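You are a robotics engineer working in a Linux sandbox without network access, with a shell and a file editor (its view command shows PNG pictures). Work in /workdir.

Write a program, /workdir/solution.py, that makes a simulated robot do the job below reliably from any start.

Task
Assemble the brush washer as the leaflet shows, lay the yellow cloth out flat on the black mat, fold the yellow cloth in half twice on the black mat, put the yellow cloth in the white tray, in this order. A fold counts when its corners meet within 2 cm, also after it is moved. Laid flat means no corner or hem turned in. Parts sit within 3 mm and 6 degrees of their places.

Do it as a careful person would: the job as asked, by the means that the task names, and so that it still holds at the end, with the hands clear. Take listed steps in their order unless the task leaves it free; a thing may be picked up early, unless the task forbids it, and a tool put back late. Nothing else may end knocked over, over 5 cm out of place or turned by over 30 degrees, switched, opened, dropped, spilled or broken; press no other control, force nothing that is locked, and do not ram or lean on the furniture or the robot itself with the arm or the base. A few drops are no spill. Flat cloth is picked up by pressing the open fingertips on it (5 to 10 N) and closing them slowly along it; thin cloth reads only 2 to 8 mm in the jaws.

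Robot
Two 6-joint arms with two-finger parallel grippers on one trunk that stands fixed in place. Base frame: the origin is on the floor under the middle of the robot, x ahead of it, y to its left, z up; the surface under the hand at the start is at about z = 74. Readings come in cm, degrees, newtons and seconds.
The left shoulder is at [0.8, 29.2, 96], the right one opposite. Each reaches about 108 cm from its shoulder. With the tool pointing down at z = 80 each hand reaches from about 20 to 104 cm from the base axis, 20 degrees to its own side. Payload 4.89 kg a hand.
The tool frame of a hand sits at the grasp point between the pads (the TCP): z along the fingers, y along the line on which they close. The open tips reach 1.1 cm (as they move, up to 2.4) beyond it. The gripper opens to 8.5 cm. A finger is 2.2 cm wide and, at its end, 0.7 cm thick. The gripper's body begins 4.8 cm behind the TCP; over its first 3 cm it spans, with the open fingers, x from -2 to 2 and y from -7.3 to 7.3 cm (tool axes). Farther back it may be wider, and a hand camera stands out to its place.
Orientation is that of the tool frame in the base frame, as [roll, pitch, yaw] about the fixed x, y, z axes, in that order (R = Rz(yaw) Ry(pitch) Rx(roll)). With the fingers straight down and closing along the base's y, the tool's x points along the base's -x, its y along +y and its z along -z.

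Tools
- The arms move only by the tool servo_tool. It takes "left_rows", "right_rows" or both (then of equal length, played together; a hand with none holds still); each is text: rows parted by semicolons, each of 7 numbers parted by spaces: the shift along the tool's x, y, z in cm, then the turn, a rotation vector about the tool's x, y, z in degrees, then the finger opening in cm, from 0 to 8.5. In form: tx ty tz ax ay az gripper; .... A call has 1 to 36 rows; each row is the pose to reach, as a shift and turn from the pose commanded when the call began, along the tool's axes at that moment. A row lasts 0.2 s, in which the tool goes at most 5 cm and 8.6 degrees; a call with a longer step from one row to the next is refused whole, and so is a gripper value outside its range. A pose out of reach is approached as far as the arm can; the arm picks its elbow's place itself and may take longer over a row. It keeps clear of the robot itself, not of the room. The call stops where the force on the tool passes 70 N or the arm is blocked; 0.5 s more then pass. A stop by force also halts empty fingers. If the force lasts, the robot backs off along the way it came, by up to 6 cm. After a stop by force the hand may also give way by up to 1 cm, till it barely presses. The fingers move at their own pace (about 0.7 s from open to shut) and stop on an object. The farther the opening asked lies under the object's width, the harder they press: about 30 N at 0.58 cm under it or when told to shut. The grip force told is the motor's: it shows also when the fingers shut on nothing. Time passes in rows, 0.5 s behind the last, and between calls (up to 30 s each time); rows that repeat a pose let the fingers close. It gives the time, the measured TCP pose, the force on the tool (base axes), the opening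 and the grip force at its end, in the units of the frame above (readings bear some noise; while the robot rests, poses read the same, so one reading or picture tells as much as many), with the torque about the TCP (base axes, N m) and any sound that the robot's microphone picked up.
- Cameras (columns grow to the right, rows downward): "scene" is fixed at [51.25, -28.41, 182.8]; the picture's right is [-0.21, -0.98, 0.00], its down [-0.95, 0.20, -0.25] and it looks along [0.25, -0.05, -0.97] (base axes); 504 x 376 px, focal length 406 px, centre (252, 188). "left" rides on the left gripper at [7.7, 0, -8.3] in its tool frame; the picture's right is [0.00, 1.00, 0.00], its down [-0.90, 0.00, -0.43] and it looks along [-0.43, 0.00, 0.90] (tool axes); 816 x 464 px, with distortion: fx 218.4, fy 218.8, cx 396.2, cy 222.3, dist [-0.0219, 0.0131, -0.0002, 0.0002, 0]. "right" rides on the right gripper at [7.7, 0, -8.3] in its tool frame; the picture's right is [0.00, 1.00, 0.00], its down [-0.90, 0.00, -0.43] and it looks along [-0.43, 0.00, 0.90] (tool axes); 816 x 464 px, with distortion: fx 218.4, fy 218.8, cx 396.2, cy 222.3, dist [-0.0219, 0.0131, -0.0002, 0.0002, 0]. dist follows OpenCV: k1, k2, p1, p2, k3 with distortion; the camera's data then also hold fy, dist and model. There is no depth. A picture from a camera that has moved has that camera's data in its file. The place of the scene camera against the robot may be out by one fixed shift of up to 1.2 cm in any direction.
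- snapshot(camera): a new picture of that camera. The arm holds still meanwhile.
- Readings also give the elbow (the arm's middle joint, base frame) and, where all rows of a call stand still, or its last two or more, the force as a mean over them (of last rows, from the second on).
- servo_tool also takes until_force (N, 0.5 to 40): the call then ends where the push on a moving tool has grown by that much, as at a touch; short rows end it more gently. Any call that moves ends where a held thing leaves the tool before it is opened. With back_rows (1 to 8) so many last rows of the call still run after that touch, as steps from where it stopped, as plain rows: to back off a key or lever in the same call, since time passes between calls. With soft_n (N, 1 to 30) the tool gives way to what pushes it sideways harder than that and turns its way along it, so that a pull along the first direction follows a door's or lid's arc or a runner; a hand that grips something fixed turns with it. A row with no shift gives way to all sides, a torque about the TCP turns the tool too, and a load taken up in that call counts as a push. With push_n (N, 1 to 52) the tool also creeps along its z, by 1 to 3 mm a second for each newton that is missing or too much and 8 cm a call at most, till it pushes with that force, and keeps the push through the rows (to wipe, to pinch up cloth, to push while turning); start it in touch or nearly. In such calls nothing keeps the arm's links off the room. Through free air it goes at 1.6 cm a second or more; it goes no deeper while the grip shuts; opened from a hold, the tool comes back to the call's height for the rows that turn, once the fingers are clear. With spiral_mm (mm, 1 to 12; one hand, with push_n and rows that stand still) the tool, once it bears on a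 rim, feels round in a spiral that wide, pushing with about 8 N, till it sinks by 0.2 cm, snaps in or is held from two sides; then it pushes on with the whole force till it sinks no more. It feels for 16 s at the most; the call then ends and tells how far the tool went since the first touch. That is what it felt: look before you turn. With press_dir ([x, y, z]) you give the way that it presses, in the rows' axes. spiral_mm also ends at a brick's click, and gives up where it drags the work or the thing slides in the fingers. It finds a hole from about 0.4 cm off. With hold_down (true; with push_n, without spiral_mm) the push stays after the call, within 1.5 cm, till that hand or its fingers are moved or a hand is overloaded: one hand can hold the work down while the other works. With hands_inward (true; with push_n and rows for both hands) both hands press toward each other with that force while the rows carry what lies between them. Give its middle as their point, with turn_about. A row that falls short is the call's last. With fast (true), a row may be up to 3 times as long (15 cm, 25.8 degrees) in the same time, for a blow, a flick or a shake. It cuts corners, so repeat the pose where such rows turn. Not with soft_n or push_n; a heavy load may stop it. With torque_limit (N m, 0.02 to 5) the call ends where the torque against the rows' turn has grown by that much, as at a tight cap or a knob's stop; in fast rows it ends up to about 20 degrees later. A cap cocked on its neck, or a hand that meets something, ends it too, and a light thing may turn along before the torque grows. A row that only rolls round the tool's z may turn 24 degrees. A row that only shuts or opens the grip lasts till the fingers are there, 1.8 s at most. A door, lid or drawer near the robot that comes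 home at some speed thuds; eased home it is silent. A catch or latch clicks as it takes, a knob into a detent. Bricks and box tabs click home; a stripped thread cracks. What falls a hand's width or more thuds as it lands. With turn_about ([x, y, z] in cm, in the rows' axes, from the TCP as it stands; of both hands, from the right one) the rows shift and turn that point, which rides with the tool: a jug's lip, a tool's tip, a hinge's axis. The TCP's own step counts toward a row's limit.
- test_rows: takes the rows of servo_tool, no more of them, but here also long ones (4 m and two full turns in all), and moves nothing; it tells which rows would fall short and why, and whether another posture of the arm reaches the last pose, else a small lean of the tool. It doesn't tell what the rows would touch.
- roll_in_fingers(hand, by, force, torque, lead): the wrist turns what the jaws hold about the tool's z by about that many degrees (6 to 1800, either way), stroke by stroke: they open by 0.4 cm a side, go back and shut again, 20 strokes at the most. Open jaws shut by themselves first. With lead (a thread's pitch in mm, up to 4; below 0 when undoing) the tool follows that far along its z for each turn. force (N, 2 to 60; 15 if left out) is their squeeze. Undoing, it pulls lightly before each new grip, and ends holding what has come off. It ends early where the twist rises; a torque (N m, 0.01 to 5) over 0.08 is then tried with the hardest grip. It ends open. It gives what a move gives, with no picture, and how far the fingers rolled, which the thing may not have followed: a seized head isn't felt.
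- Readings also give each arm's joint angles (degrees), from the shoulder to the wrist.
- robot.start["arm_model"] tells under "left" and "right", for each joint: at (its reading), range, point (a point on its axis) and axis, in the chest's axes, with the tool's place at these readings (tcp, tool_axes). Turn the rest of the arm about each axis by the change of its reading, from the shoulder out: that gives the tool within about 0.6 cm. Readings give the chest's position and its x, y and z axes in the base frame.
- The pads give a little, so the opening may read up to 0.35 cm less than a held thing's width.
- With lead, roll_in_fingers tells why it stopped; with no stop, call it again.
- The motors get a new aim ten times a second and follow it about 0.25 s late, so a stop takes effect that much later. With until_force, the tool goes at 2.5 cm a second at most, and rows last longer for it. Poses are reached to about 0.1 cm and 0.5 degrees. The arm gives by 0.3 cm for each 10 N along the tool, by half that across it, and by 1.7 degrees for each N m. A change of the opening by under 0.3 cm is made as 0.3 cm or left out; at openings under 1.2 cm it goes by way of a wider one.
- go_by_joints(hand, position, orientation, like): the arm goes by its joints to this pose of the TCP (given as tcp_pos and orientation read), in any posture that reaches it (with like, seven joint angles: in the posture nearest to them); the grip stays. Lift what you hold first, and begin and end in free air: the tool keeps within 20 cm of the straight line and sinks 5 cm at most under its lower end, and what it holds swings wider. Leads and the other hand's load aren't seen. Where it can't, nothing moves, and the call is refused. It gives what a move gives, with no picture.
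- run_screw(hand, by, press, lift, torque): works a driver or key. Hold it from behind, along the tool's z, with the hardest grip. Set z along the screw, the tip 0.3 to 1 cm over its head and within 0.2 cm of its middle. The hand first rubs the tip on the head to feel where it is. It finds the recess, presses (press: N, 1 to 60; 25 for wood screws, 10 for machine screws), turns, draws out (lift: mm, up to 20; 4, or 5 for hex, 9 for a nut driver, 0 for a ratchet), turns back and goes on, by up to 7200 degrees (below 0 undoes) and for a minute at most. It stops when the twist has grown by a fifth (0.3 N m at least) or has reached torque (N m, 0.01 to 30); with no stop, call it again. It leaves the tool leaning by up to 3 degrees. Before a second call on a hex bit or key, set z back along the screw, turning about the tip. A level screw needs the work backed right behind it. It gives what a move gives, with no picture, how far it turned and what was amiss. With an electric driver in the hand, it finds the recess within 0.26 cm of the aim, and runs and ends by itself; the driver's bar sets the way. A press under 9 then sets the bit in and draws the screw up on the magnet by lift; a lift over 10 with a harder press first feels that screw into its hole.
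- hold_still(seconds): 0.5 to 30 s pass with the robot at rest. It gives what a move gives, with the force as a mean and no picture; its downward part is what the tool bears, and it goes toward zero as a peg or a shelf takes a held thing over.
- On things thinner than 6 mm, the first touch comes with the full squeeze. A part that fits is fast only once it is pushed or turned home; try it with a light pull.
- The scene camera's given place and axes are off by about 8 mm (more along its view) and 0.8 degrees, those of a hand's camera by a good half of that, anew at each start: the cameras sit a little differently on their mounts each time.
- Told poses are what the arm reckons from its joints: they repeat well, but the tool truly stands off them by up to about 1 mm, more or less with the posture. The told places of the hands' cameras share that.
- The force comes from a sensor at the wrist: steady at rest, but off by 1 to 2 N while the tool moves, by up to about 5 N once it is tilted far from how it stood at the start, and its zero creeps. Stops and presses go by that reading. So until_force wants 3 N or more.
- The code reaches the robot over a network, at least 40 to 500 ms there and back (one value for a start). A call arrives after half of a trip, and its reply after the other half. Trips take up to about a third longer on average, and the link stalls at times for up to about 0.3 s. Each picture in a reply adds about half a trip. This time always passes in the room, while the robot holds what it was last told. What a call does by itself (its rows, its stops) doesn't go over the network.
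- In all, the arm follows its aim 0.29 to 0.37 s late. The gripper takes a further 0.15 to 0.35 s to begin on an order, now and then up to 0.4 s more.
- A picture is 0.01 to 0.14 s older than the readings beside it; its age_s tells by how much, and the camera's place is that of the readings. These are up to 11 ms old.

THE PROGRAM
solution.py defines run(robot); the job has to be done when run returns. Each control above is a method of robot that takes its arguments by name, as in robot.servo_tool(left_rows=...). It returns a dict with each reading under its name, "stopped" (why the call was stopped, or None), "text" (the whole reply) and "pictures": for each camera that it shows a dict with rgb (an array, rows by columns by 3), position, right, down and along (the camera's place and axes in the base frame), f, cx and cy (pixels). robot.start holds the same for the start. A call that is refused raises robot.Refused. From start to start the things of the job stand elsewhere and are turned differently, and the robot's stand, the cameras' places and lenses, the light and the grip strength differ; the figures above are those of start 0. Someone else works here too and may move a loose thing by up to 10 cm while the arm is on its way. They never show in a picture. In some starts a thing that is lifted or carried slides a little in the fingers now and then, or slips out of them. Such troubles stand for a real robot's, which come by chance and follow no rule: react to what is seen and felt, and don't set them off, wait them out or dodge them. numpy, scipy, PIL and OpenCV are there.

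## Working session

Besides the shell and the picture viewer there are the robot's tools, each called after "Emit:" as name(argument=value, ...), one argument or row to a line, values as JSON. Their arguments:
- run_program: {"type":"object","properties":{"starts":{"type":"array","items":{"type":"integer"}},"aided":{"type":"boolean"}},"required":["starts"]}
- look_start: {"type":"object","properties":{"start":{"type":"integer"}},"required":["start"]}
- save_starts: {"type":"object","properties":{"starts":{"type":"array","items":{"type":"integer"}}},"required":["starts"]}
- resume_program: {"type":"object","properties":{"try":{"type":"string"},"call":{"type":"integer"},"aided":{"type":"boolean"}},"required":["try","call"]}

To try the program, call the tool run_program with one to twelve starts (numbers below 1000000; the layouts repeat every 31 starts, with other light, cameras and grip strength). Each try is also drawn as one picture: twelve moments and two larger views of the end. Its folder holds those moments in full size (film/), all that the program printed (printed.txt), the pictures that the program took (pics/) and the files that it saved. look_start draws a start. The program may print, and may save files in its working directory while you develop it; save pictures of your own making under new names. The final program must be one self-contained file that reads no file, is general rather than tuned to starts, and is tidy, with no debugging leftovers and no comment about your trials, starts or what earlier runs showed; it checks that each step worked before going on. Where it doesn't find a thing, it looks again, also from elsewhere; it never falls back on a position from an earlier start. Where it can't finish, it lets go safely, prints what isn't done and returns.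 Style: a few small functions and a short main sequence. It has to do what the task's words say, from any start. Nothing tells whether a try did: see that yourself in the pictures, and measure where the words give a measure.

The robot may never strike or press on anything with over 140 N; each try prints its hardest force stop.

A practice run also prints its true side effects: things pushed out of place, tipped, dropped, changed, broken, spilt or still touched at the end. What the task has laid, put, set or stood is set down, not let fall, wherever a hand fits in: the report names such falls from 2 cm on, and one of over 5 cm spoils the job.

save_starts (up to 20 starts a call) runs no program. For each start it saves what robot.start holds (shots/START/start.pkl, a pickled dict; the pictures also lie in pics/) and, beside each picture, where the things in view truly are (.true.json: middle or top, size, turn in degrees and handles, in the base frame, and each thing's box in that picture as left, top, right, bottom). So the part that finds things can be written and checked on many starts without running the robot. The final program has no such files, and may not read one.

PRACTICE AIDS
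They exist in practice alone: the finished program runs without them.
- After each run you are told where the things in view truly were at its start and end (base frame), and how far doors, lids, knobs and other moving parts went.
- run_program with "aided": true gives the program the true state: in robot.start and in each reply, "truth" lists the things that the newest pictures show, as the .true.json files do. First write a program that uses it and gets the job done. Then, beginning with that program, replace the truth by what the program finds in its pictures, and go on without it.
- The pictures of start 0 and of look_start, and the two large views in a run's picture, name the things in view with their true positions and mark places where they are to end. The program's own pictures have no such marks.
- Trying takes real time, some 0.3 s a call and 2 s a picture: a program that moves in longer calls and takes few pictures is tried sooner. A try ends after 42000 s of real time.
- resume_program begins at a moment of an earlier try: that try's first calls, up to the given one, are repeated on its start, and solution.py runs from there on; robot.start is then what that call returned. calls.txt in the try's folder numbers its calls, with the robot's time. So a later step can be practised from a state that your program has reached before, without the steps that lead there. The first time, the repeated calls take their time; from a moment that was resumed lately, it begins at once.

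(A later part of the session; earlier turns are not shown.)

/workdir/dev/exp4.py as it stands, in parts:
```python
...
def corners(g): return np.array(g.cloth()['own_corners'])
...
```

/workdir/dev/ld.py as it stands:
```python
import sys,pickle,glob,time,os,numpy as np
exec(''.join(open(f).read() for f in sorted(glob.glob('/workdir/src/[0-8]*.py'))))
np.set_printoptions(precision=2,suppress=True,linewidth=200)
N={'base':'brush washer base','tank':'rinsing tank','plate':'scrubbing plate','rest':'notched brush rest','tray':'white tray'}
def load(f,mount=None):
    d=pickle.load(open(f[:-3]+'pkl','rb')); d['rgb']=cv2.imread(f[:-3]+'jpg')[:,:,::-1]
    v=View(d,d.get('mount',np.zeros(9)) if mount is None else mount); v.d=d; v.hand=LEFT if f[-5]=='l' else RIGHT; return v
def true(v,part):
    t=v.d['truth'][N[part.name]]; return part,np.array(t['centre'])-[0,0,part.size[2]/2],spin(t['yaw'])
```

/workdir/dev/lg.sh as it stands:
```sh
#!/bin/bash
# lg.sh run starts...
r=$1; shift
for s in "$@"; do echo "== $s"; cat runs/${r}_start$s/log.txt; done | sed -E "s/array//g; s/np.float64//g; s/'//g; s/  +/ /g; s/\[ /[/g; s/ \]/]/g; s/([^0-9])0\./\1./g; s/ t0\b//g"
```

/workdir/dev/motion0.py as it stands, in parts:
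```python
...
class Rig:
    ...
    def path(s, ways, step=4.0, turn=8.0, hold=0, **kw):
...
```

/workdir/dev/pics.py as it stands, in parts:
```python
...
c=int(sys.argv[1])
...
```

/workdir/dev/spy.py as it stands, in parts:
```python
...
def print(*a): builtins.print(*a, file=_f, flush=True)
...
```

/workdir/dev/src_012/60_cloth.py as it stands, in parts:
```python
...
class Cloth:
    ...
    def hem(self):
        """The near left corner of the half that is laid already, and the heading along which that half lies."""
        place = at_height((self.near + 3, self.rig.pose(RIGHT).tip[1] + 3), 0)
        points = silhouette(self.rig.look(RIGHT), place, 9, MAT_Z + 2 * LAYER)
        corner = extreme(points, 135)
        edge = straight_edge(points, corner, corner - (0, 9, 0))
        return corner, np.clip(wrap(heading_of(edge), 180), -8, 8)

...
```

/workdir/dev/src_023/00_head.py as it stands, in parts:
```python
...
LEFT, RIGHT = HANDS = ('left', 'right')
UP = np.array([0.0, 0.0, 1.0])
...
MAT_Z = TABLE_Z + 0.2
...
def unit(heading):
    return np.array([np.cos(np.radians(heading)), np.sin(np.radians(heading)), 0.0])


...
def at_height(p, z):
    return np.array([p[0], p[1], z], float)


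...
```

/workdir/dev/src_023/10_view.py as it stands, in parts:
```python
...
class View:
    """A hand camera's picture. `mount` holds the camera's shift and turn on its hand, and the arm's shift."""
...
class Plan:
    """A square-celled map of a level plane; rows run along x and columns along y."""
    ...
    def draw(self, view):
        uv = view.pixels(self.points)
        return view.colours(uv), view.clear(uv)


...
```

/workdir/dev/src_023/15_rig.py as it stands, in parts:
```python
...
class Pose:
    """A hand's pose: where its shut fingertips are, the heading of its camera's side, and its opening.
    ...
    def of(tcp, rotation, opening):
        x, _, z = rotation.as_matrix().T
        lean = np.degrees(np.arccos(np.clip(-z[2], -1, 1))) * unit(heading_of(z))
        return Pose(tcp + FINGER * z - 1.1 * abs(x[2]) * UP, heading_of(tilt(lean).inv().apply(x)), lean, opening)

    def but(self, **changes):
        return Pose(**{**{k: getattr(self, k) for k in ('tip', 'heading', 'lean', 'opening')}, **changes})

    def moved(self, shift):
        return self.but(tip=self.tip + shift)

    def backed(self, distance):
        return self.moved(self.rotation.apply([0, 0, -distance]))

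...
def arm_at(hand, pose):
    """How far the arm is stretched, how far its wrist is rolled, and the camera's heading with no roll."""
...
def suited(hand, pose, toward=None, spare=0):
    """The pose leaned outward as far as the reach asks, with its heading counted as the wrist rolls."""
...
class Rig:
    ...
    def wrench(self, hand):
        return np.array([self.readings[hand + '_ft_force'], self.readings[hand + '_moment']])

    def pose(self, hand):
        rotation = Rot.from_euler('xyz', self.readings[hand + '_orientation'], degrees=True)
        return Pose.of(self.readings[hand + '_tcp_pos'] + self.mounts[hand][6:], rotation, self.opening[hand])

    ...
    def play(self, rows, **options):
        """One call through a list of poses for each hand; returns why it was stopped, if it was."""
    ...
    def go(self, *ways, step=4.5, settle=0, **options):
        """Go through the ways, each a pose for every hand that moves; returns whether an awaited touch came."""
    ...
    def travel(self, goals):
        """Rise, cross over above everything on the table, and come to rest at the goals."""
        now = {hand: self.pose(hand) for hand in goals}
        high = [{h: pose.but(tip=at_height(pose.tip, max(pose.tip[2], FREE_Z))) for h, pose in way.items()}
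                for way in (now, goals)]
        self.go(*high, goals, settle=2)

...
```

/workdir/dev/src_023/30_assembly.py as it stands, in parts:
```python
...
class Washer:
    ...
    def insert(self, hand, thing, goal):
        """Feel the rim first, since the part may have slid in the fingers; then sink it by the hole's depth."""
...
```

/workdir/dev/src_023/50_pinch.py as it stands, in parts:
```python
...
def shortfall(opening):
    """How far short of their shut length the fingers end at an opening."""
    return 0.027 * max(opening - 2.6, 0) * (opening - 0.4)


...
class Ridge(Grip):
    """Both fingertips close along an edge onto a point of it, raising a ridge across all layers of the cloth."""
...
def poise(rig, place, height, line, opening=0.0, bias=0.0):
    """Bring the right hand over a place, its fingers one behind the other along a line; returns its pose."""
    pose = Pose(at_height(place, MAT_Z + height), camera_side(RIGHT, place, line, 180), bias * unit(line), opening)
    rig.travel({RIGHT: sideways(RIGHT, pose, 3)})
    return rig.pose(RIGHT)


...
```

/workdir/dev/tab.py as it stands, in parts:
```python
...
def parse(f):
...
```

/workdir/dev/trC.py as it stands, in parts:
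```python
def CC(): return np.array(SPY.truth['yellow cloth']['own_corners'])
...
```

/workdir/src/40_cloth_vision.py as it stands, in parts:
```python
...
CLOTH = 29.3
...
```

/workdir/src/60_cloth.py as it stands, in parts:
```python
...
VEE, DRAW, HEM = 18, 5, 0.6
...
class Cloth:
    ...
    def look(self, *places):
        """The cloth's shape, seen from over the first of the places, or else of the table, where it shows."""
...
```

```bash
cd /workdir && cat dev/pics.py; ls runs/023_start4/ | grep jpg | tr '\n' ' '; echo; ls runs/023_start21 | grep jpg | tr '\n' ' '; sed -n '236,240p' runs/023_start30/calls.txt | cut -c1-400; sed -n '94,100p' runs/023_start4/calls.txt | cut -c1-300
```

```text
import sys,glob,cv2,numpy as np,os
# pics.py cols file-globs... ; crop rows 60..330, cols 230..560 (env C=x0,x1,y0,y1, K=scale)
x0,x1,y0,y1=map(int,os.environ.get('C','250,550,90,330').split(',')); K=float(os.environ.get('K',1)); ims=[]
for g in sys.argv[2:]:
    last=g.endswith('$'); fs=sorted(glob.glob(g.rstrip('$')))
    for f in fs[-1:] if last else fs:
        im=cv2.resize(cv2.imread(f)[y0:y1,x0:x1],None,fx=K,fy=K,interpolation=cv2.INTER_CUBIC if K>1 else cv2.INTER_AREA); cv2.putText(im,f.split('start')[1][:-4],(3,12),0,0.4,(0,255,0),1); ims.append(im)
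c=int(sys.argv[1])
while len(ims)%c: ims.append(ims[0]*0)
cv2.imwrite('viz/a.png',np.vstack([np.hstack(ims[k:k+c]) for k in range(0,len(ims),c)]))
000_start_r.jpg 001_start_r.jpg 002_start_r.jpg 003_start_r.jpg 004_start_r.jpg 005_start_r.jpg 006_start_l.jpg 007_start_l.jpg 008_start_l.jpg 009_start_l.jpg 010_start_l.jpg 011_start_r.jpg 012_start_r.jpg 013_start_r.jpg 014_start_l.jpg 015_start_l.jpg 016_start_r.jpg 017_start_l.jpg 018_start_l.jpg 019_start_l.jpg 020_start_l.jpg 021_start_l.jpg 022_start_r.jpg 023_start_r.jpg 024_start_r.jpg 025_start_r.jpg 026_start_l.jpg 027_start_l.jpg 028_start_r.jpg 029_start_l.jpg 030_start_l.jpg 031_start_l.jpg 032_start_l.jpg 033_start_l.jpg 034_start_r.jpg 035_start_r.jpg 036_start_l.jpg 037_start_l.jpg 038_start_l.jpg 039_start_l.jpg 040_start_l.jpg 041_start_r.jpg 042_start_r.jpg 043_start_l.jpg 044_start_l.jpg 045_start_l.jpg 046_start_l.jpg 047_start_l.jpg 048_start_r.jpg 049_start_r.jpg 050_start_l.jpg 051_start_l.jpg 052_start_l.jpg 053_start_l.jpg 054_start_l.jpg 055_start_r.jpg 056_start_r.jpg 057_start_l.jpg 058_start_l.jpg 059_start_l.jpg 060_start_l.jpg 061_start_l.jpg 062_start_r.jpg 063_start_r.jpg 064_start_l.jpg 065_start_l.jpg 066_start_l.jpg 067_start_l.jpg 068_start_l.jpg 069_start_r.jpg 070_start_r.jpg 071_start_l.jpg 072_start_l.jpg 073_start_l.jpg 074_start_l.jpg 075_start_l.jpg 076_start_r.jpg 077_start_r.jpg 078_start_l.jpg 079_start_l.jpg 080_start_l.jpg 081_start_l.jpg 082_start_l.jpg 083_start_r.jpg 084_start_r.jpg 085_start_l.jpg 086_start_l.jpg 087_start_l.jpg 088_start_l.jpg 089_start_l.jpg 090_start_r.jpg 091_start_r.jpg 092_start_l.jpg 093_start_l.jpg 094_start_l.jpg 095_start_l.jpg 096_start_l.jpg 097_start_r.jpg 098_start_r.jpg 099_start_l.jpg 100_start_l.jpg 101_start_l.jpg 
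000_start_r.jpg 001_start_r.jpg 002_start_r.jpg 003_start_r.jpg 004_start_r.jpg 005_start_r.jpg 006_start_l.jpg 007_start_l.jpg 008_start_l.jpg 009_start_l.jpg 010_start_l.jpg 011_start_r.jpg 012_start_r.jpg 013_start_r.jpg 014_start_l.jpg 015_start_l.jpg 016_start_l.jpg 017_start_l.jpg 018_start_l.jpg 019_start_l.jpg 020_start_l.jpg 021_start_l.jpg 022_start_l.jpg 023_start_l.jpg 024_start_l.jpg 025_start_l.jpg 026_look_r.jpg 027_pinch_r.jpg 028_up_r.jpg 029_look_r.jpg 030_pinch_l.jpg 031_up_l.jpg 032_pinch_r.jpg 033_up_r.jpg 034_look_r.jpg 035_look_r.jpg 036_look_r.jpg 037_look_r.jpg 038_pinch_l.jpg 039_pinch_r.jpg 040_up_l.jpg 041_up_r.jpg 042_laid_l.jpg 043_laid_r.jpg 044_look_r.jpg 045_pinch_r.jpg 046_up_r.jpg 047_f2_l.jpg 048_ridge_l.jpg 049_laid_l.jpg 050_laid_r.jpg 051_look_r.jpg 052_tapped_r.jpg 053_look_r.jpg 054_look_r.jpg 055_findtray_r.jpg 056_findtray_r.jpg 057_findtray_r.jpg 058_pinch_r.jpg 059_up_r.jpg 060_laid_r.jpg 061_look_r.jpg 236 490.3 s servo_tool
237 490.3 s snapshot
238 493.3 s servo_tool
239 496.6 s servo_tool
240 499.7 s servo_tool
94 235.7 s servo_tool
95 236.0 s snapshot
96 239.4 s servo_tool
97 243.0 s servo_tool
98 245.9 s servo_tool
99 247.6 s servo_tool
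100 248.8 s servo_tool
```

```bash
cd /workdir && ls runs/023_start24/*_up_r.jpg | sed -n '4,5p'; C=290,510,130,320 K=1.5 python dev/pics.py 4 'runs/023_start24/0[23][0-9]_up_r.jpg' 'runs/023_start21/046_up_r.jpg' 'runs/023_start21/048_ridge_l.jpg' 'runs/023_start30/*_up_r.jpg' ; python -c "
import cv2; a=cv2.imread('viz/a.png'); print(a.shape)"; ls runs/023_start24/ | grep jpg | sed -n '11,40p' | tr '\n' ' '; ls runs/023_start30/ | grep jpg | sed -n '50,80p' | tr '\n' ' '
```

```text
runs/023_start24/031_up_r.jpg
runs/023_start24/034_up_r.jpg
(1425, 1320, 3)
010_start_l.jpg 011_look_r.jpg 012_pinch_r.jpg 013_up_r.jpg 014_look_r.jpg 015_pinch_l.jpg 016_pinch_r.jpg 017_up_l.jpg 018_up_r.jpg 019_look_r.jpg 020_look_r.jpg 021_look_r.jpg 022_look_r.jpg 023_pinch_l.jpg 024_pinch_r.jpg 025_up_l.jpg 026_up_r.jpg 027_laid_l.jpg 028_laid_r.jpg 029_look_r.jpg 030_pinch_r.jpg 031_up_r.jpg 032_look_r.jpg 033_pinch_r.jpg 034_up_r.jpg 035_look_r.jpg 036_pinch_r.jpg 037_up_r.jpg 038_look_r.jpg 039_pinch_r.jpg 049_up_l.jpg 050_up_r.jpg 051_laid_l.jpg 052_laid_r.jpg 053_look_r.jpg 054_pinch_r.jpg 055_up_r.jpg 056_laid_r.jpg 057_look_r.jpg 058_pinch_r.jpg 059_up_r.jpg 060_look_r.jpg 061_pinch_r.jpg 062_up_r.jpg 063_laid_r.jpg 064_look_r.jpg 065_pinch_r.jpg 066_up_r.jpg 067_look_r.jpg 068_pinch_r.jpg 069_up_r.jpg 070_pinch_l.jpg 071_up_l.jpg 072_laid_l.jpg 
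```

```bash
cd /workdir && R=runs/023_start; C=270,530,120,340 K=1.3 python dev/pics.py 4 ${R}24/030_pinch_r.jpg ${R}24/031_up_r.jpg ${R}24/034_up_r.jpg ${R}21/046_up_r.jpg ${R}21/048_ridge_l.jpg ${R}30/055_up_r.jpg ${R}30/056_laid_r.jpg ${R}10/*_up_r.jpg$; cp viz/a.png viz/b.png; python - <<'E'
import sys,pickle,cv2,numpy as np,glob
sys.path.insert(0,'/workdir/dev'); exec(open('/workdir/dev/ld.py').read()) if 0 else None
src=''.join(open(f).read() for f in sorted(glob.glob('/workdir/src/[0-6]*.py'))); exec(src)
ims=[]
for s,fs in ((21,(34,35,36,37)),(24,(19,20,21,22))):
    row=[]
    for n in fs:
        f='/workdir/runs/023_start%d/%03d_look_r'%(s,n); d=pickle.load(open(f+'.pkl','rb')); d['rgb']=cv2.imread(f+'.jpg'); v=View(d,d['mount']); C=np.array(d['cloth']['own_corners'])
        if not row: c=C[3].copy()
        p=Plan(c[:2]-(7,7),c[:2]+(4,4),74.35,0.035); im=p.draw(v)[0].clip(0,255).astype(np.uint8); q=((C[3,:2]-p.low)/p.cell).astype(int); cv2.circle(im,(int(q[1]),int(q[0])),3,(0,0,255),1); row.append(im[:314,:314][::-1,::-1])
    ims.append(np.hstack(row))
cv2.imwrite('/workdir/viz/a.png',np.vstack(ims))
E
```

```text
(no output)
```

View /workdir/viz/b.png

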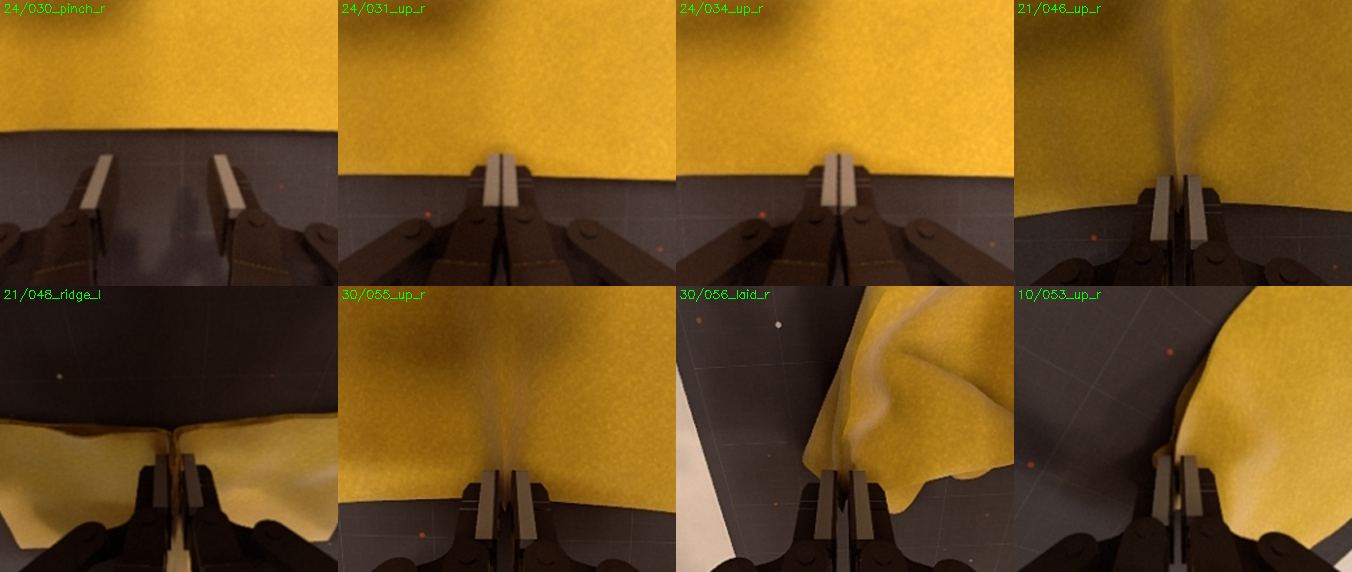

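View /workdir/viz/a.png

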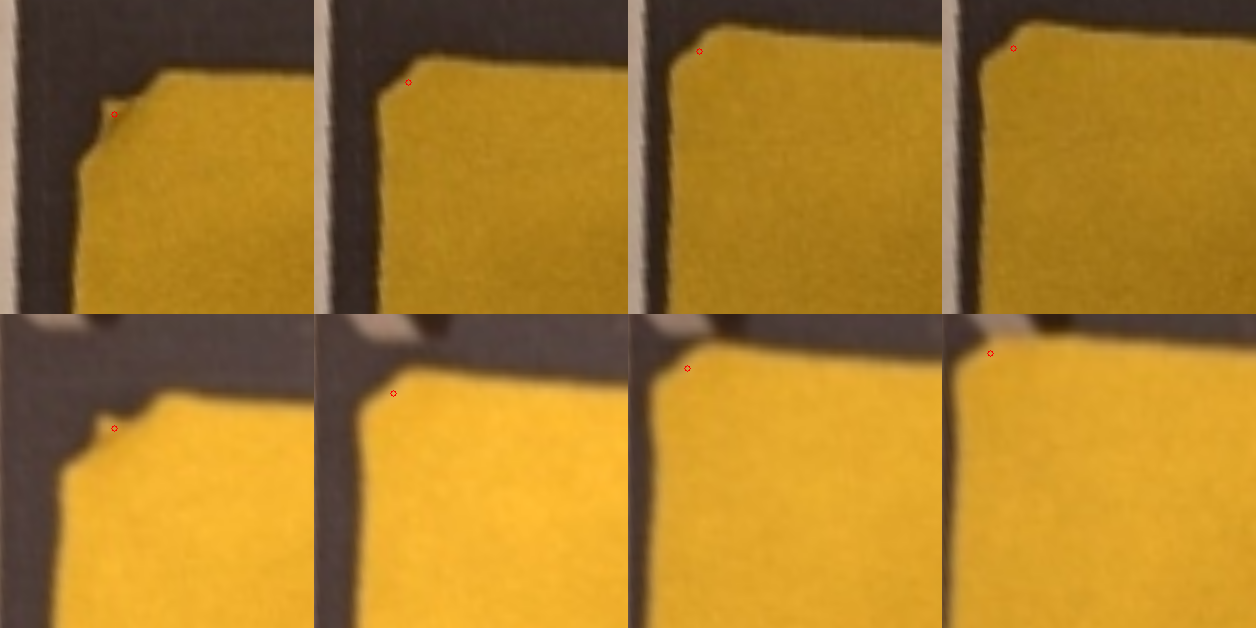

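```bash
cd /workdir && cat dev/ld.py dev/kin.py | head -60; python - <<'E'
import sys,pickle,cv2,numpy as np,glob
np.set_printoptions(precision=1,suppress=True,linewidth=200)
src=''.join(open(f).read() for f in sorted(glob.glob('/workdir/src/[0-6]*.py'))); exec(src)
def segd(a,b,c,d):
    P=np.linspace(a,b,40); Q=np.linspace(c,d,40); return np.linalg.norm(P[:,None]-Q,axis=2).min()
for f in sorted(glob.glob('/workdir/runs/01[67]_start14/*f2_l.pkl')+glob.glob('/workdir/runs/01[67]_start30/*f2_l.pkl')+glob.glob('/workdir/runs/023_start[36]/*f2_l.pkl')+['/workdir/runs/023_start30/055_up_r.pkl']):
    r=pickle.load(open(f,'rb'))['readings']; P={h:Pose.of(np.array(r[h+'_tcp_pos']),Rot.from_euler('xyz',r[h+'_orientation'],degrees=True),0) for h in HANDS}
    W={h:P[h].tcp-24.2*P[h].rotation.as_matrix()[:,2] for h in HANDS}
    print(f[14:],'L',P[LEFT].tip,P[LEFT].lean[:2],'W',W[LEFT],'st %.1f'%arm_at(LEFT,P[LEFT])[0],'| R',P[RIGHT].tip,P[RIGHT].lean[:2],'W',W[RIGHT],'elb',np.array(r['right_elbow']),'st %.1f'%arm_at(RIGHT,P[RIGHT])[0])
p=np.array([76.5,-36.0,74.2]); 
for D in (5,6.5):
    fold=Ridge(RIGHT,p,180,180,2,VEE,inset=0.8); R=fold.pose(0,3).moved(D*unit(0)); hem=Ridge(LEFT,p+(D-CLOTH/2)*unit(0),0,180,2,VEE); L=suited(LEFT,hem.pose(6).backed(6)); print(D,L.tip,L.lean,L.tcp-24.2*L.rotation.as_matrix()[:,2],suited(RIGHT,R).lean)
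print(pickle.load(open('/workdir/runs/023_start30/053_look_r.pkl','rb'))['cloth']['own_corners'])
E
```

```text
import sys,pickle,glob,time,os,numpy as np
exec(''.join(open(f).read() for f in sorted(glob.glob('/workdir/src/[0-8]*.py'))))
np.set_printoptions(precision=2,suppress=True,linewidth=200)
N={'base':'brush washer base','tank':'rinsing tank','plate':'scrubbing plate','rest':'notched brush rest','tray':'white tray'}
def load(f,mount=None):
    d=pickle.load(open(f[:-3]+'pkl','rb')); d['rgb']=cv2.imread(f[:-3]+'jpg')[:,:,::-1]
    v=View(d,d.get('mount',np.zeros(9)) if mount is None else mount); v.d=d; v.hand=LEFT if f[-5]=='l' else RIGHT; return v
def true(v,part):
    t=v.d['truth'][N[part.name]]; return part,np.array(t['centre'])-[0,0,part.size[2]/2],spin(t['yaw'])
import numpy as np, pickle
from scipy.spatial.transform import Rotation as Rot
s=pickle.load(open('/workdir/shots/0/start.pkl','rb'))
M=s['arm_model']
def fk(h,q,pts=False):
    m=M[h]; R=np.eye(3); t=np.zeros(3); P=[]
    for a,p,q0,qi in zip(m['axis'],m['point'],m['at'],q):
        P.append(R@np.array(p)+t+[0,0,96])
        if not any(a): continue
        Ri=Rot.from_rotvec(np.array(a)*np.radians(qi-q0)).as_matrix()
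        t=t+R@(np.array(p)-Ri@np.array(p)); R=R@Ri
    return (R@m['tcp']+t+[0,0,96], R@np.array(m['tool_axes']).T)+((np.array(P),) if pts else ())
if __name__=='__main__':
    np.set_printoptions(precision=2,suppress=True)
    for h in M:
        print(fk(h,[0,0,0,0,0,90,0],True)); print(fk(h,[0,90,0,0,90,90,0],True))
    print(fk('left',[22.9, 79.7, 0.0, 1.7, 81.2, 90.0, 23.1]))
    print(fk('left',[27.2, 83.7, 0.0, 2.2, 122.5, 107.1, 21.5]))
017_start14/076_f2_l.pkl L [ 64.  -34.1  79.6] [22.1  0.1] W [ 54.  -34.1 104.6] st 79.5 | R [ 77.6 -34.   77.6] [-18.1  -2.6] W [ 85.8 -32.8 103.2] elb [ 39.7 -43.1 121.9] st 70.4
017_start30/065_f2_l.pkl L [ 63.8 -33.8  79.9] [20. -0.] W [ 54.7 -33.8 105.2] st 79.6 | R [ 77.5 -33.7  77.7] [-18.2  -0.2] W [ 85.8 -33.6 103.3] elb [ 39.6 -43.4 122. ] st 70.4
023_start3/044_f2_l.pkl L [ 65.6 -28.9  79.8] [18.3  0.1] W [ 57.3 -29.  105.3] st 77.1 | R [ 79.5 -29.1  77.7] [-17.9  -0.1] W [ 87.7 -29.  103.3] elb [ 41.2 -41.5 119.8] st 72.9
023_start30/055_up_r.pkl L [58.6 12.1 98.2] [0.2 0.1] W [ 58.5  12.1 124.8] st 56.8 | R [ 74.3 -33.8  75.8] [-18.3  -2.6] W [ 82.6 -32.7 101.4] elb [ 38.3 -43.  123.6] st 67.1
023_start6/040_f2_l.pkl L [ 67.3 -29.   79.8] [17.9  0.3] W [ 59.1 -29.2 105.4] st 78.4 | R [ 81.2 -28.7  77.6] [-17.7   0.1] W [ 89.3 -28.7 103.3] elb [ 42.4 -41.3 118. ] st 74.5
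5 [ 64.6 -36.   78.8] [39. -0.  0.] [ 47.9 -36.  100.1] [-18.   0.   0.]
6.5 [ 65.3 -36.   78. ] [50. -0.  0.] [ 44.9 -36.   95.9] [-18.   0.   0.]
[[61.2, -48.3, 74.3], [61.9, -19.0, 74.3], [60.8, -19.2, 75.1], [60.8, -48.2, 75.6]]
```

```bash
cd /workdir && python - <<'E'
import pickle,glob
for run in ('023_start4','023_start14','011_start14','011_start2','011_start21','011_start25','023_start21'):
    last={}
    for f in sorted(glob.glob('runs/%s/*.pkl'%run)):
        d=pickle.load(open(f,'rb'))
        for n in ('notched brush rest','scrubbing plate','rinsing tank','brush washer base'):
            t=d.get('truth',{}).get(n)
            if t:
                v=([round(c) for c in t['centre']],t['tilt'])
                if n in last and (v[1]!=last[n][1] and (v[1]>3 or last[n][1]>3) or (v[1]>3 and v!=last[n])): print(run,f.split('/')[-1][:3],d['call'],n[-5:],last[n],'->',t['centre'],t['tilt'],t['yaw'])
                last[n]=v
print(t)
E
grep -B3 -A3 "STOP #\(56\|61\|27\) " runs/011_start*/log.txt | cut -c1-150 | grep -v "File\|^--" | head -30; C=0,816,0,300 K=0.8 python dev/pics.py 2 'runs/023_start4/03[1-2]_*.jpg' 'runs/023_start14/03[3-4]_*.jpg'
```

```text
023_start4 032 102  rest ([62, 4, 76], 0) -> [61.0, 6.7, 74.7] 90 146.0
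023_start14 028 98  rest ([91, 0, 76], 0) -> [93.3, 5.0, 76.7] 90 166.0
{'name': 'brush washer base', 'centre': [83.3, 4.1, 75.1], 'size': [11.0, 6.8, 2.2], 'yaw': -136.0, 'tilt': 0, 'foot_top_z': [74.0, 76.2]}
runs/011_start20/log.txt-#56 t135 inspect base[0.08 0.1  0.  ] 0.0 t0 t0.99 b0.92 b0.93 t0.87
runs/011_start20/log.txt-#56 t135 plan ('plate', 'l', 166, 24, 0.6)
runs/011_start20/log.txt-#60 t145 pick ('plate[ 0.09 -0.    0.  ] 0.4 t0', 0.6)
runs/011_start20/log.txt:   STOP #61 stopped in row 7 (left hand): the held thing left the tool; the commanded pose is now the measured one
runs/011_start20/log.txt-Trying again: stopped in row 7 (left hand): the held thing left the tool; the commanded pose is now the measured one
runs/011_start20/log.txt-#67 t160 search plate[0.07 0.08 0.  ] -0.4 t0
runs/011_start20/log.txt-#71 t172 inspect base[0.09 0.1  0.  ] 0.0 t0 p0.78 b0.93 b0.93 t0.87
runs/011_start21/log.txt-#22 t50 __init__ []
runs/011_start21/log.txt-#22 t50 plan ('base', 'r', -48, 0, 6.8)
runs/011_start21/log.txt-#26 t74 pick ('base[0.1  0.05 0.  ] -0.1 t0', 6.81)
runs/011_start21/log.txt:   STOP #27 stopped in row 8 (right hand): the held thing left the tool; the commanded pose is now the measured one
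runs/011_start21/log.txt-Trying again: stopped in row 8 (right hand): the held thing left the tool; the commanded pose is now the measured one
runs/011_start21/log.txt-#33 t91 search base[-0.06  0.03  0.  ] -0.6 t0
runs/011_start21/log.txt-#33 t91 plan ('base', 'r', -64, 0, 6.8)
```

View /workdir/viz/a.png

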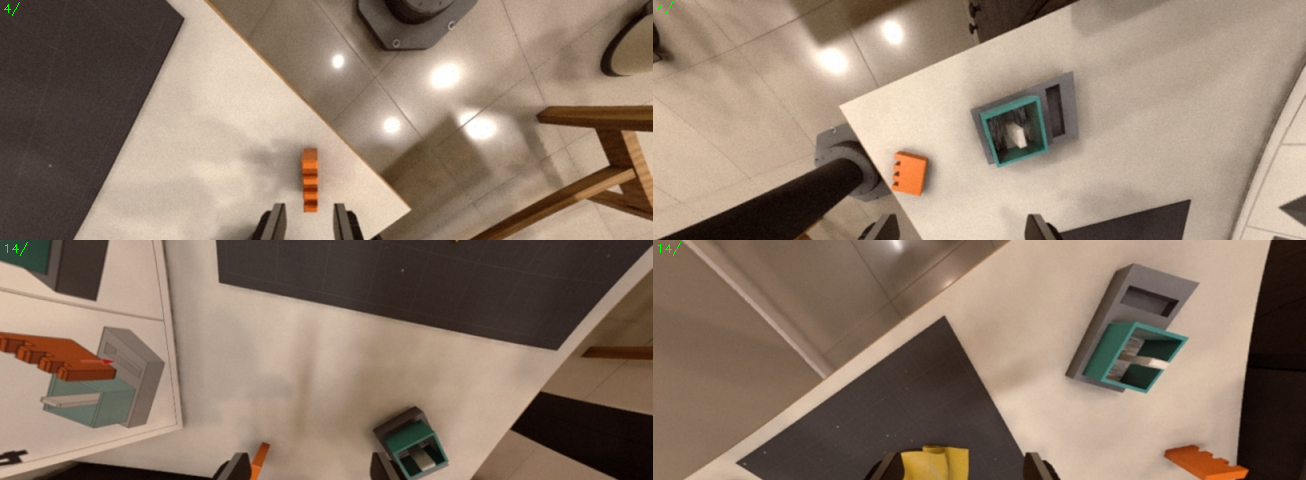

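```bash
cd /workdir && cat dev/res.sh dev/r4.py; sed -n '57,61p' runs/023_start24/calls.txt
```

```text
#!/bin/bash
# res.sh body.py : build a resume program; MOUNTS by start id taken from the given runs
python3 - "$@" <<'P'
import sys,glob,pickle,numpy as np
M={}
for r in sys.argv[2:]:
    s=int(r.split('start')[1]); m={}
    for h in('left','right'): m[h]=pickle.load(open(sorted(glob.glob('runs/%s/*_%s.pkl'%(r,h[0])))[-1],'rb'))['mount'].round(4).tolist()
    d=[pickle.load(open(f,'rb')) for f in sorted(glob.glob('runs/%s/*.pkl'%r))]
    M[s]=(m,[x['readings'][h+'_tcp_pos'] for x in d for h in ['right']])
src=''.join(open(f).read() for f in sorted(glob.glob('src/[0-6]*.py'))+['dev/spy.py','dev/trC.py'])
src+='''
MOUNTS = %r
def resumed(robot):
    global SPY; SPY = Spy(robot); rig = Rig(SPY); p = np.array(robot.start['right_tcp_pos'])
    s = min(MOUNTS, key=lambda s: np.linalg.norm(np.array(MOUNTS[s][1]) - p, axis=1).min()); print('start', s)
    for h in HANDS:
        rig.mounts[h][:] = MOUNTS[s][0][h]
        if rig.width(h) < 1.1: rig.opening[h] = 0
    return s, rig, Cloth(rig, np.array([83.8 if s == 23 else 78.8, -37.7 if s in (14, 19, 22, 30) else -32.7, 0]))
''' % M
open('solution.py','w').write(src+open(sys.argv[1]).read())
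P
def show(tag): print(tag, 'slack %.1f' % (CLOTH - np.ptp(CC()[:, 1])), (CC() - (0, 0, MAT_Z)).round(1).tolist())
def run(robot):
    s, rig, cloth = resumed(robot)
    try:
        now = rig.pose(RIGHT); axis = now.heading - 180; a = unit(axis); C = at_height(now.tip + 1.5 * a, MAT_Z); SPY.tag = 'draw'
        fold = Ridge(RIGHT, C, axis + 180, 180, 2, VEE)
        hem = Ridge(LEFT, C + (3 - CLOTH / 2) * a, axis, 180, 2, VEE)
        rig.go({RIGHT: fold.pose(0, 0.4), LEFT: hem.pose(7).backed(16)})
        stroke(rig, {RIGHT: fold}, [0] * 4); stroke(rig, {RIGHT: fold}, np.arange(1.3, 5.5, 0.4))
        rig.go({RIGHT: fold.pose(4).backed(6), LEFT: hem.pose(7).backed(7)}, settle=2); rig.look(LEFT); show('undone')
        fold.inset = 0.8; fold.aim(rig.look(RIGHT)); print((fold.point - C).round(2))
        press(rig, {RIGHT: fold}, 4); stroke(rig, {RIGHT: fold}, [*np.arange(3.6, 1.15, -0.4), 0, 0, 0]); print('w', rig.width(RIGHT), LOADS); rig.look(LEFT); show('pinched')
        for d, h in ((0, 1.5), (2.5, 2.5), (5, 3)):
            rig.go({RIGHT: fold.pose(0, h).moved(d * a)}, step=0.7); rig.look(LEFT); show('%.1f %.1f w%.2f' % (d, h, rig.width(RIGHT)))
    except Failed as e: print('GAVE UP', e)
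    except Exception: print('CRASH', traceback.format_exc()[-400:])
57 111.8 s servo_tool
58 113.2 s servo_tool
59 118.5 s servo_tool
60 118.5 s snapshot
61 121.9 s servo_tool
```

```bash
cd /workdir && cat > dev/r5.py <<'E'
def show(rig, tag, k, origin, out):
    SPY.tag = tag; rig.look(RIGHT); d = CC()[k] - origin; t = rig.pose(RIGHT).tip - origin
    print('#%d' % SPY.n, tag, 'tip out %.2f side %.2f z %.2f' % (d @ unit(out), d @ unit(out + 90), CC()[k][2] - MAT_Z), '| finger %.2f z %.2f w %.1f F %.0f' % (t @ unit(out), rig.pose(RIGHT).tip[2] - MAT_Z, rig.width(RIGHT), rig.wrench(RIGHT)[0, 2]))
def side(rig, corner, tag):
    rig.travel({RIGHT: Pose(at_height(corner + (-3, -5, 0), MAT_Z + 3), 150, (24, -14, 0), 8.5)}); SPY.tag = tag; rig.look(RIGHT)
def run(robot):
    s, rig, cloth = resumed(robot)
    try:
        shape = cloth.look(); c, out = shape.corners[3], shape.outward[3]; u = unit(out); side(rig, c, 'sideA')
        pose = poise(rig, c - 6.5 * u, 1.4, out, 1.3, 0.8); rig.play({RIGHT: [pose] * 4}, push_n=5); show(rig, 'down', 3, c, out)
        for a, b in ((1.3, 4), (4, 5.2), (5.2, 6.2), (6.2, 7.2), (7.2, 8.3)):
            now, width = rig.pose(RIGHT), rig.width(RIGHT); _, sd, down = now.rotation.as_matrix().T; sd = sd * np.sign(sd @ u)
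            rig.play({RIGHT: [now.moved(sd * (o - width) / 2 + down * (shortfall(o) - shortfall(width))).but(opening=o) for o in np.linspace(a + 0.4, b, int(2.5 * (b - a)) + 1)]}, push_n=5); show(rig, 'iron', 3, c, out)
        rig.go({RIGHT: rig.pose(RIGHT).moved(4 * UP)}); show(rig, 'lifted', 3, c, out)
        shape = cloth.look(); c = shape.corners[3]; side(rig, c, 'sideB')
        pose = poise(rig, c - 1.2 * u, 2.0, out); show(rig, 'poised', 3, c, out)
        for back, z in ((0, 1.4), (0.5, 1.0), (1.1, 0.6), (1.7, 0.3)):
            rig.go({RIGHT: pose.but(tip=at_height(pose.tip - back * u, MAT_Z + z))}, step=0.4); show(rig, 'pat', 3, c, out)
        rig.play({RIGHT: [rig.pose(RIGHT)] * 6}, push_n=5); show(rig, 'pressed', 3, c, out)
        rig.go({RIGHT: rig.pose(RIGHT).moved(3 * UP)}, step=1); show(rig, 'lifted', 3, c, out)
        shape = cloth.look(); side(rig, shape.corners[3], 'sideC')
    except Failed as e: print('GAVE UP', e)
    except Exception: print('CRASH', traceback.format_exc()[-400:])
E
dev/res.sh dev/r5.py 023_start24
```

```text
bash: dev/res.sh: Permission denied
```

Emit:
resume_program(
  try="023_start24",
  call=60,
  aided=true,
)

```text
start 24: the program ran to its end; ended at 552 s after 195 calls; force stops 0; side effects: none; picture: runs/024_start24/film.png
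truly, at the start (base frame, cm): brush washer base middle [62.8, -8.1, 75.1], turned -179.0 degrees; rinsing tank middle [79.1, -2.5, 76.2], turned -82.0 degrees; scrubbing plate middle [69.9, 11.1, 76.9], turned 108.0 degrees; notched brush rest middle [69.4, 0.4, 76.0], turned 97.0 degrees; yellow cloth middle [79.3, -35.6, 76.0], its own corners [[78.9, -32.8, 74.6], [84.4, -36.6, 74.3], [73.1, -44.7, 74.3], [66.3, -28.5, 74.4]], 33% lying open; black mat top [78.8, -32.7, 74.2], turned -90.0 degrees; white tray top [81.8, -70.2, 74.4], turned -83.0 degrees; white tray middle [81.8, -70.2, 75.0], turned -83.0 degrees
truly, at the end (base frame, cm): brush washer base middle [83.0, 8.2, 75.1], turned 180.0 degrees; rinsing tank middle [85.0, 8.2, 77.2], turned -90.0 degrees; scrubbing plate middle [85.1, 8.3, 78.3], turned 180.0 degrees; notched brush rest middle [79.7, 8.3, 77.2], turned 180.0 degrees; yellow cloth middle [82.6, -70.7, 74.8], its own corners [[77.0, -62.4, 74.5], [76.3, -63.9, 76.2], [75.9, -63.9, 75.1], [76.4, -63.2, 74.5]], 27% lying open; black mat top [78.8, -32.7, 74.2], turned -90.0 degrees; white tray top [81.8, -70.2, 74.4], turned -83.0 degrees; white tray middle [81.8, -70.2, 75.0], turned -83.0 degrees
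truly, parts that move: top black chest of drawers black drawer slides from 0 (shut) to 343 (open) mm: 0 at the start, 0 to 0 on the way, 0 at the end
```

```bash
cd /workdir; dev/lg.sh 024 24 | cut -c1-170; C=200,620,60,300 K=1.05 python dev/pics.py 3 'runs/024_start24/*side*.jpg'
```

```text
== 24
HEM .6 DRAW 5 TAP (1.0, 1.2) FORCE False
 spiral: [] stopped in row 3 (left hand): it sank and bears again, or is held from two sides; the commanded pose is now the measured one
#89 t319 look open .99 share 1.02 sides [29.6 29.5 29.6 29.9] miss [.2 .4 .1 1.5] true [.3 .5 .6 2.3] z [.1 .8 1.2 1.] [0 1 2 3]
#94 t331 iron 
#96 t334 look open 1.00 share 1.03 sides [29.5 29.6 30. 30.] miss [.2 .3 .2 .8] true [.2 .5 .6 1.4] z [.1 .9 1. .1] [0 1 2 3]
#99 t343 pat 
#101 t346 look open 1.00 share 1.03 sides [29.5 29.7 30. 29.9] miss [.3 .4 .2 .9] true [.1 .5 .5 1.5] z [.1 .9 1. .1] [0 1 2 3]
#106 t358 iron 
#108 t361 look open 1.00 share 1.03 sides [29.3 29.6 30.1 30.] miss [.2 .4 .1 .8] true [-. .4 .5 1.5] z [. .9 1. .1] [0 1 2 3]
#116 t376 pinch_once l w.23 (.00:-.3) | r w.23 (.00:.2)
#126 t394 look open .51 share .51 sides [29.8 14.9 29.8 14.7] z [1.3 1. .1 .9] PAIRS 0-3[-1.6 .6 .4] 1.8 1-2[-.5 .3 .9] 1.1
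#133 t411 pinch_once r w.23 (.00:.2)
#138 t418 second_fold FAILED the fingers did not catch every layer
Trying again: the fingers did not catch every layer
#138 t418 put_down 
#140 t420 look open .49 share .49 sides [30.3 15. 26.5 15.] z [1.2 1. .1 .8] PAIRS 0-3[-1.1 .8 .4] 1.4 1-2[-.2 .3 .9] 1.0
#147 t437 pinch_once r w.40 (.00:-.1)
#154 ridge w.40 slack 9.9
 laid z [.1 1.9 .9 .1] SPREAD 2.5 xy 1.9 x[.9 -.4 -.8 .2] y[.7 -.4 -.2 -.1]
#162 t477 look open .27 share .26 sides [15.6 14.9 14.6 14.8] z [.1 1.9 .8 .1] SPREAD 2.5 xy 2.1 x[.9 -.4 -.9 .3] y[.7 -.4 -.3 -.1]
#166 tap moved x[. .1 .3 .2] y[. -.2 . -.1] tipz .18
#168 t492 look open .26 share .26 sides [15.4 14.7 14.7 14.8] z [.1 2.3 .7 .1] SPREAD 2.8 xy 1.8 x[.8 -.4 -.7 .4] y[.8 -.5 -.2 -.1]
#171 t500 pat 
#173 t504 look open .27 share .26 sides [15.4 14.7 14.7 14.8] z [.1 1.8 .5 .1] SPREAD 2.4 xy 1.8 x[1. -.4 -.6 .2] y[.7 -.3 -.2 -.1]
#179 t514 find_tray tray[.05 -.32 .] .4
#186 t532 pinch_once r w.36 (.35:.3)
 laid z [.3 2. .9 .3] SPREAD 2.4 xy 1.9 x[.7 -.2 -.5 .] y[.9 -.6 -.6 .2]
#194 t549 look open .27 share .26 sides [15.9 14.3 14.5 15.2] z [.3 2. .9 .3] SPREAD 2.4 xy 1.9 x[.6 -.1 -.5 .] y[.9 -.6 -.6 .1]
tank[. -. .] 0 plate[-.1 -.1 .1] 0 rest[-.03 -.1 .15] 0Traceback (most recent call last):
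  File "/workdir/dev/pics.py", line 10, in <module>
    cv2.imwrite('viz/a.png',np.vstack([np.hstack(ims[k:k+c]) for k in range(0,len(ims),c)]))
                            ~~~~~~~~~^^^^^^^^^^^^^^^^^^^^^^^^^^^^^^^^^^^^^^^^^^^^^^^^^^^^^^
    return _nx.concatenate(arrs, 0, dtype=dtype, casting=casting)
           ~~~~~~~~~~~~~~~^^^^^^^^^^^^^^^^^^^^^^^^^^^^^^^^^^^^^^^
ValueError: need at least one array to concatenate
```

View /workdir/viz/a.png

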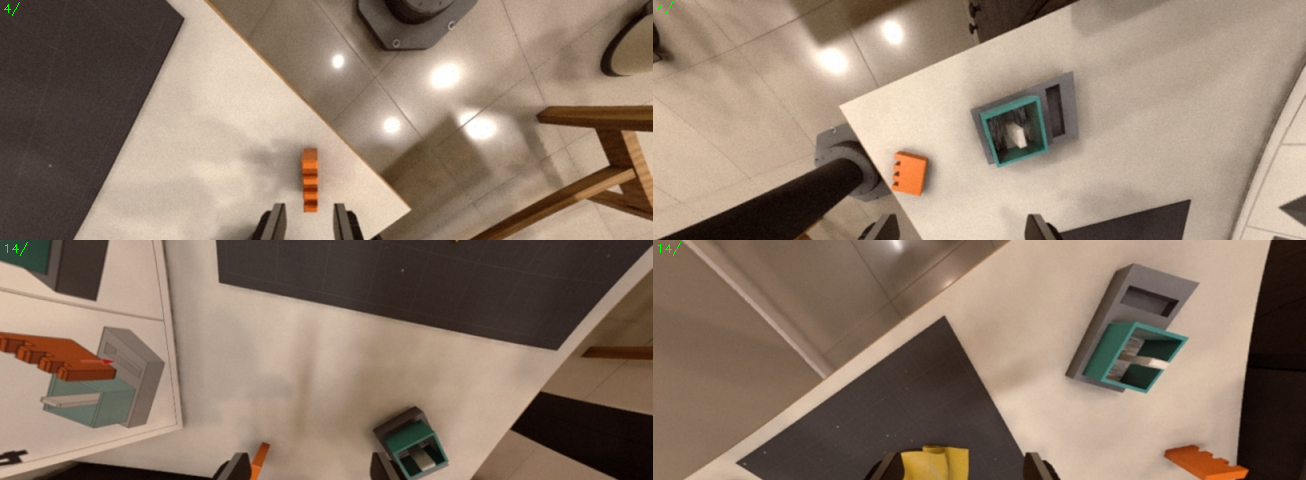

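```bash
cd /workdir && chmod +x dev/res.sh && dev/res.sh dev/r5.py 023_start24 && python -c "import ast;ast.parse(open('solution.py').read())" && tail -3 solution.py | cut -c1-100
```

```text
        shape = cloth.look(); side(rig, shape.corners[3], 'sideC')
    except Failed as e: print('GAVE UP', e)
    except Exception: print('CRASH', traceback.format_exc()[-400:])
```

Emit:
resume_program(
  try="023_start24",
  call=60,
  aided=true,
)

```text
start 24: the program ran to its end; ended at 163 s after 41 calls; force stops 0; side effects: none; picture: runs/025_start24/film.png
truly, at the start (base frame, cm): brush washer base middle [62.8, -8.1, 75.1], turned -179.0 degrees; rinsing tank middle [79.1, -2.5, 76.2], turned -82.0 degrees; scrubbing plate middle [69.9, 11.1, 76.9], turned 108.0 degrees; notched brush rest middle [69.4, 0.4, 76.0], turned 97.0 degrees; yellow cloth middle [79.3, -35.6, 76.0], its own corners [[78.9, -32.8, 74.6], [84.4, -36.6, 74.3], [73.1, -44.7, 74.3], [66.3, -28.5, 74.4]], 33% lying open; black mat top [78.8, -32.7, 74.2], turned -90.0 degrees; white tray top [81.8, -70.2, 74.4], turned -83.0 degrees; white tray middle [81.8, -70.2, 75.0], turned -83.0 degrees
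truly, at the end (base frame, cm): brush washer base middle [62.8, -8.1, 75.1], turned -179.0 degrees; rinsing tank middle [79.1, -2.5, 76.2], turned -82.0 degrees; scrubbing plate middle [69.9, 11.1, 76.9], turned 108.0 degrees; notched brush rest middle [69.4, 0.4, 76.0], turned 97.0 degrees; yellow cloth middle [77.6, -28.0, 74.3], its own corners [[63.6, -12.5, 74.3], [62.3, -41.6, 75.1], [91.0, -43.2, 75.2], [92.3, -14.9, 74.9]], 100% lying open; black mat top [78.8, -32.7, 74.2], turned -90.0 degrees; white tray top [81.8, -70.2, 74.4], turned -83.0 degrees; brush washer leaflet middle [111.2, -19.9, 87.3], turned -84.0 degrees
```

```bash
cd /workdir; dev/lg.sh 025 24 | cut -c1-170; C=200,620,60,300 K=1.05 python dev/pics.py 3 'runs/025_start24/*side*.jpg'
```

```text
== 24
start 24
#2 t120 look open .99 share 1.02 sides [29.6 29.5 29.6 29.8] miss [.3 .3 .1 1.6] true [.3 .5 .6 2.2] z [.1 .8 1.2 1.] [0 1 2 3]
#7 down tip out -2.25 side -.49 z 1.00 | finger -6.52 z .58 w 1.3 F 0
#9 iron tip out -1.12 side -.45 z .40 | finger -5.21 z .18 w 4.0 F 6
#11 iron tip out -1.04 side -.51 z .10 | finger -4.60 z -.01 w 5.3 F 6
#13 iron tip out -.90 side -.51 z .00 | finger -4.19 z -.19 w 6.2 F 5
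#15 iron tip out -.40 side -.56 z .10 | finger -3.62 z -.51 w 7.3 F 3
#17 iron tip out -.40 side -.56 z .10 | finger -3.22 z -.92 w 8.3 F 4
#19 lifted tip out -.40 side -.56 z .10 | finger -3.14 z 2.87 w 8.3 F -1
#21 t141 look open 1.00 share 1.03 sides [29.5 29.6 29.9 29.9] miss [.2 .3 .2 .8] true [.2 .4 .6 1.3] z [.1 .9 1. .1] [0 1 2 3]
#25 poised tip out -1.33 side -.24 z .10 | finger -1.26 z 2.01 w .0 F -0
#27 pat tip out -1.33 side -.24 z .10 | finger -1.24 z 1.46 w .0 F 1
#29 pat tip out -1.33 side -.24 z .10 | finger -1.76 z .98 w .0 F 0
#31 pat tip out -1.54 side -.32 z .10 | finger -2.35 z .59 w .0 F 1
#33 pat tip out -2.04 side -.27 z .30 | finger -2.94 z .37 w .0 F 2
#35 pressed tip out -2.04 side -.27 z .20 | finger -2.91 z .34 w .0 F 4
#37 lifted tip out -1.69 side -.18 z .70 | finger -2.93 z 3.11 w .0 F 0
#39 t159 look open 1.00 share 1.03 sides [29.6 29.6 30. 30.] miss [.2 .3 .2 1.2] true [.2 .4 .6 1.8] z [.1 .9 1. .7] [0 1 2 3]
```

View /workdir/viz/a.png

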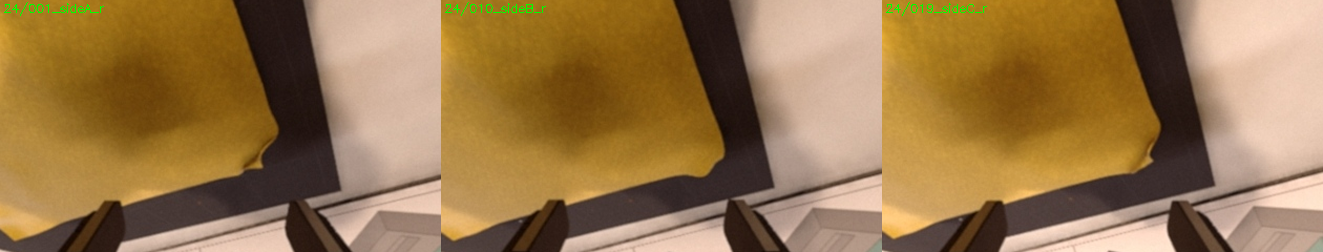

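```bash
cd /workdir && python - <<'E'
s=open('dev/r5.py').read().split('def run')[0]
s+='''def run(robot):
    s, rig, cloth = resumed(robot)
    try:
        shape = cloth.look(); c, out = shape.corners[3], shape.outward[3]; u = unit(out)
        pose = poise(rig, c - 2.4 * u, 1.9, out); show(rig, 'poised', 3, c, out)
        rig.go({RIGHT: pose.but(tip=at_height(pose.tip - 0.7 * u, MAT_Z + 0.6))}, step=0.4); show(rig, 'low', 3, c, out)
        rig.play({RIGHT: [rig.pose(RIGHT)] * 5}, push_n=6); show(rig, 'pressed', 3, c, out)
        now = rig.pose(RIGHT); rig.play({RIGHT: [now.moved(d * u) for d in np.linspace(0.3, 2.6, 8)]}, push_n=6); show(rig, 'drawn', 3, c, out)
        rig.play({RIGHT: [rig.pose(RIGHT)] * 36}, push_n=12); show(rig, 'held', 3, c, out)
        rig.go({RIGHT: rig.pose(RIGHT).moved(3 * UP)}, step=1); show(rig, 'lifted', 3, c, out)
        shape = cloth.look(); side(rig, shape.corners[3], 'sideA')
        c, out = shape.corners[1], shape.outward[1]; u = unit(out)
        pose = poise(rig, c - 1.0 * u, 1.6, out); show(rig, 'poised', 1, c, out)
        rig.play({RIGHT: [pose] * 8}, push_n=6); show(rig, 'pressed', 1, c, out)
        rig.play({RIGHT: [rig.pose(RIGHT)] * 36}, push_n=20); show(rig, 'held', 1, c, out)
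        rig.go({RIGHT: rig.pose(RIGHT).moved(3 * UP)}, step=1); show(rig, 'lifted', 1, c, out)
        shape = cloth.look()
    except Failed as e: print('GAVE UP', e)
    except Exception: print('CRASH', traceback.format_exc()[-400:])
'''
open('dev/r6.py','w').write(s)
E
dev/res.sh dev/r6.py 023_start24 && python -c "import ast;ast.parse(open('solution.py').read())" && grep -c "push_n=20" solution.py
```

```text
1
```

Emit:
resume_program(
  try="023_start24",
  call=60,
  aided=true,
)

```text
start 24: the program ran to its end; ended at 166 s after 28 calls; force stops 0; side effects: none; picture: runs/026_start24/film.png
truly, at the start (base frame, cm): brush washer base middle [62.8, -8.1, 75.1], turned -179.0 degrees; rinsing tank middle [79.1, -2.5, 76.2], turned -82.0 degrees; scrubbing plate middle [69.9, 11.1, 76.9], turned 108.0 degrees; notched brush rest middle [69.4, 0.4, 76.0], turned 97.0 degrees; yellow cloth middle [79.3, -35.6, 76.0], its own corners [[78.9, -32.8, 74.6], [84.4, -36.6, 74.3], [73.1, -44.7, 74.3], [66.3, -28.5, 74.4]], 33% lying open; black mat top [78.8, -32.7, 74.2], turned -90.0 degrees; white tray top [81.8, -70.2, 74.4], turned -83.0 degrees; white tray middle [81.8, -70.2, 75.0], turned -83.0 degrees
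truly, at the end (base frame, cm): brush washer base middle [62.8, -8.1, 75.1], turned -179.0 degrees; rinsing tank middle [79.1, -2.5, 76.2], turned -82.0 degrees; scrubbing plate middle [69.9, 11.1, 76.9], turned 108.0 degrees; notched brush rest middle [69.4, 0.4, 76.0], turned 97.0 degrees; yellow cloth middle [78.2, -27.2, 74.3], its own corners [[64.3, -11.8, 74.3], [63.0, -40.9, 75.0], [91.6, -42.6, 75.3], [92.9, -14.5, 75.1]], 100% lying open; black mat top [78.8, -32.7, 74.2], turned -90.0 degrees; white tray top [81.8, -70.2, 74.4], turned -83.0 degrees; brush washer leaflet middle [111.2, -19.9, 87.3], turned -84.0 degrees
```

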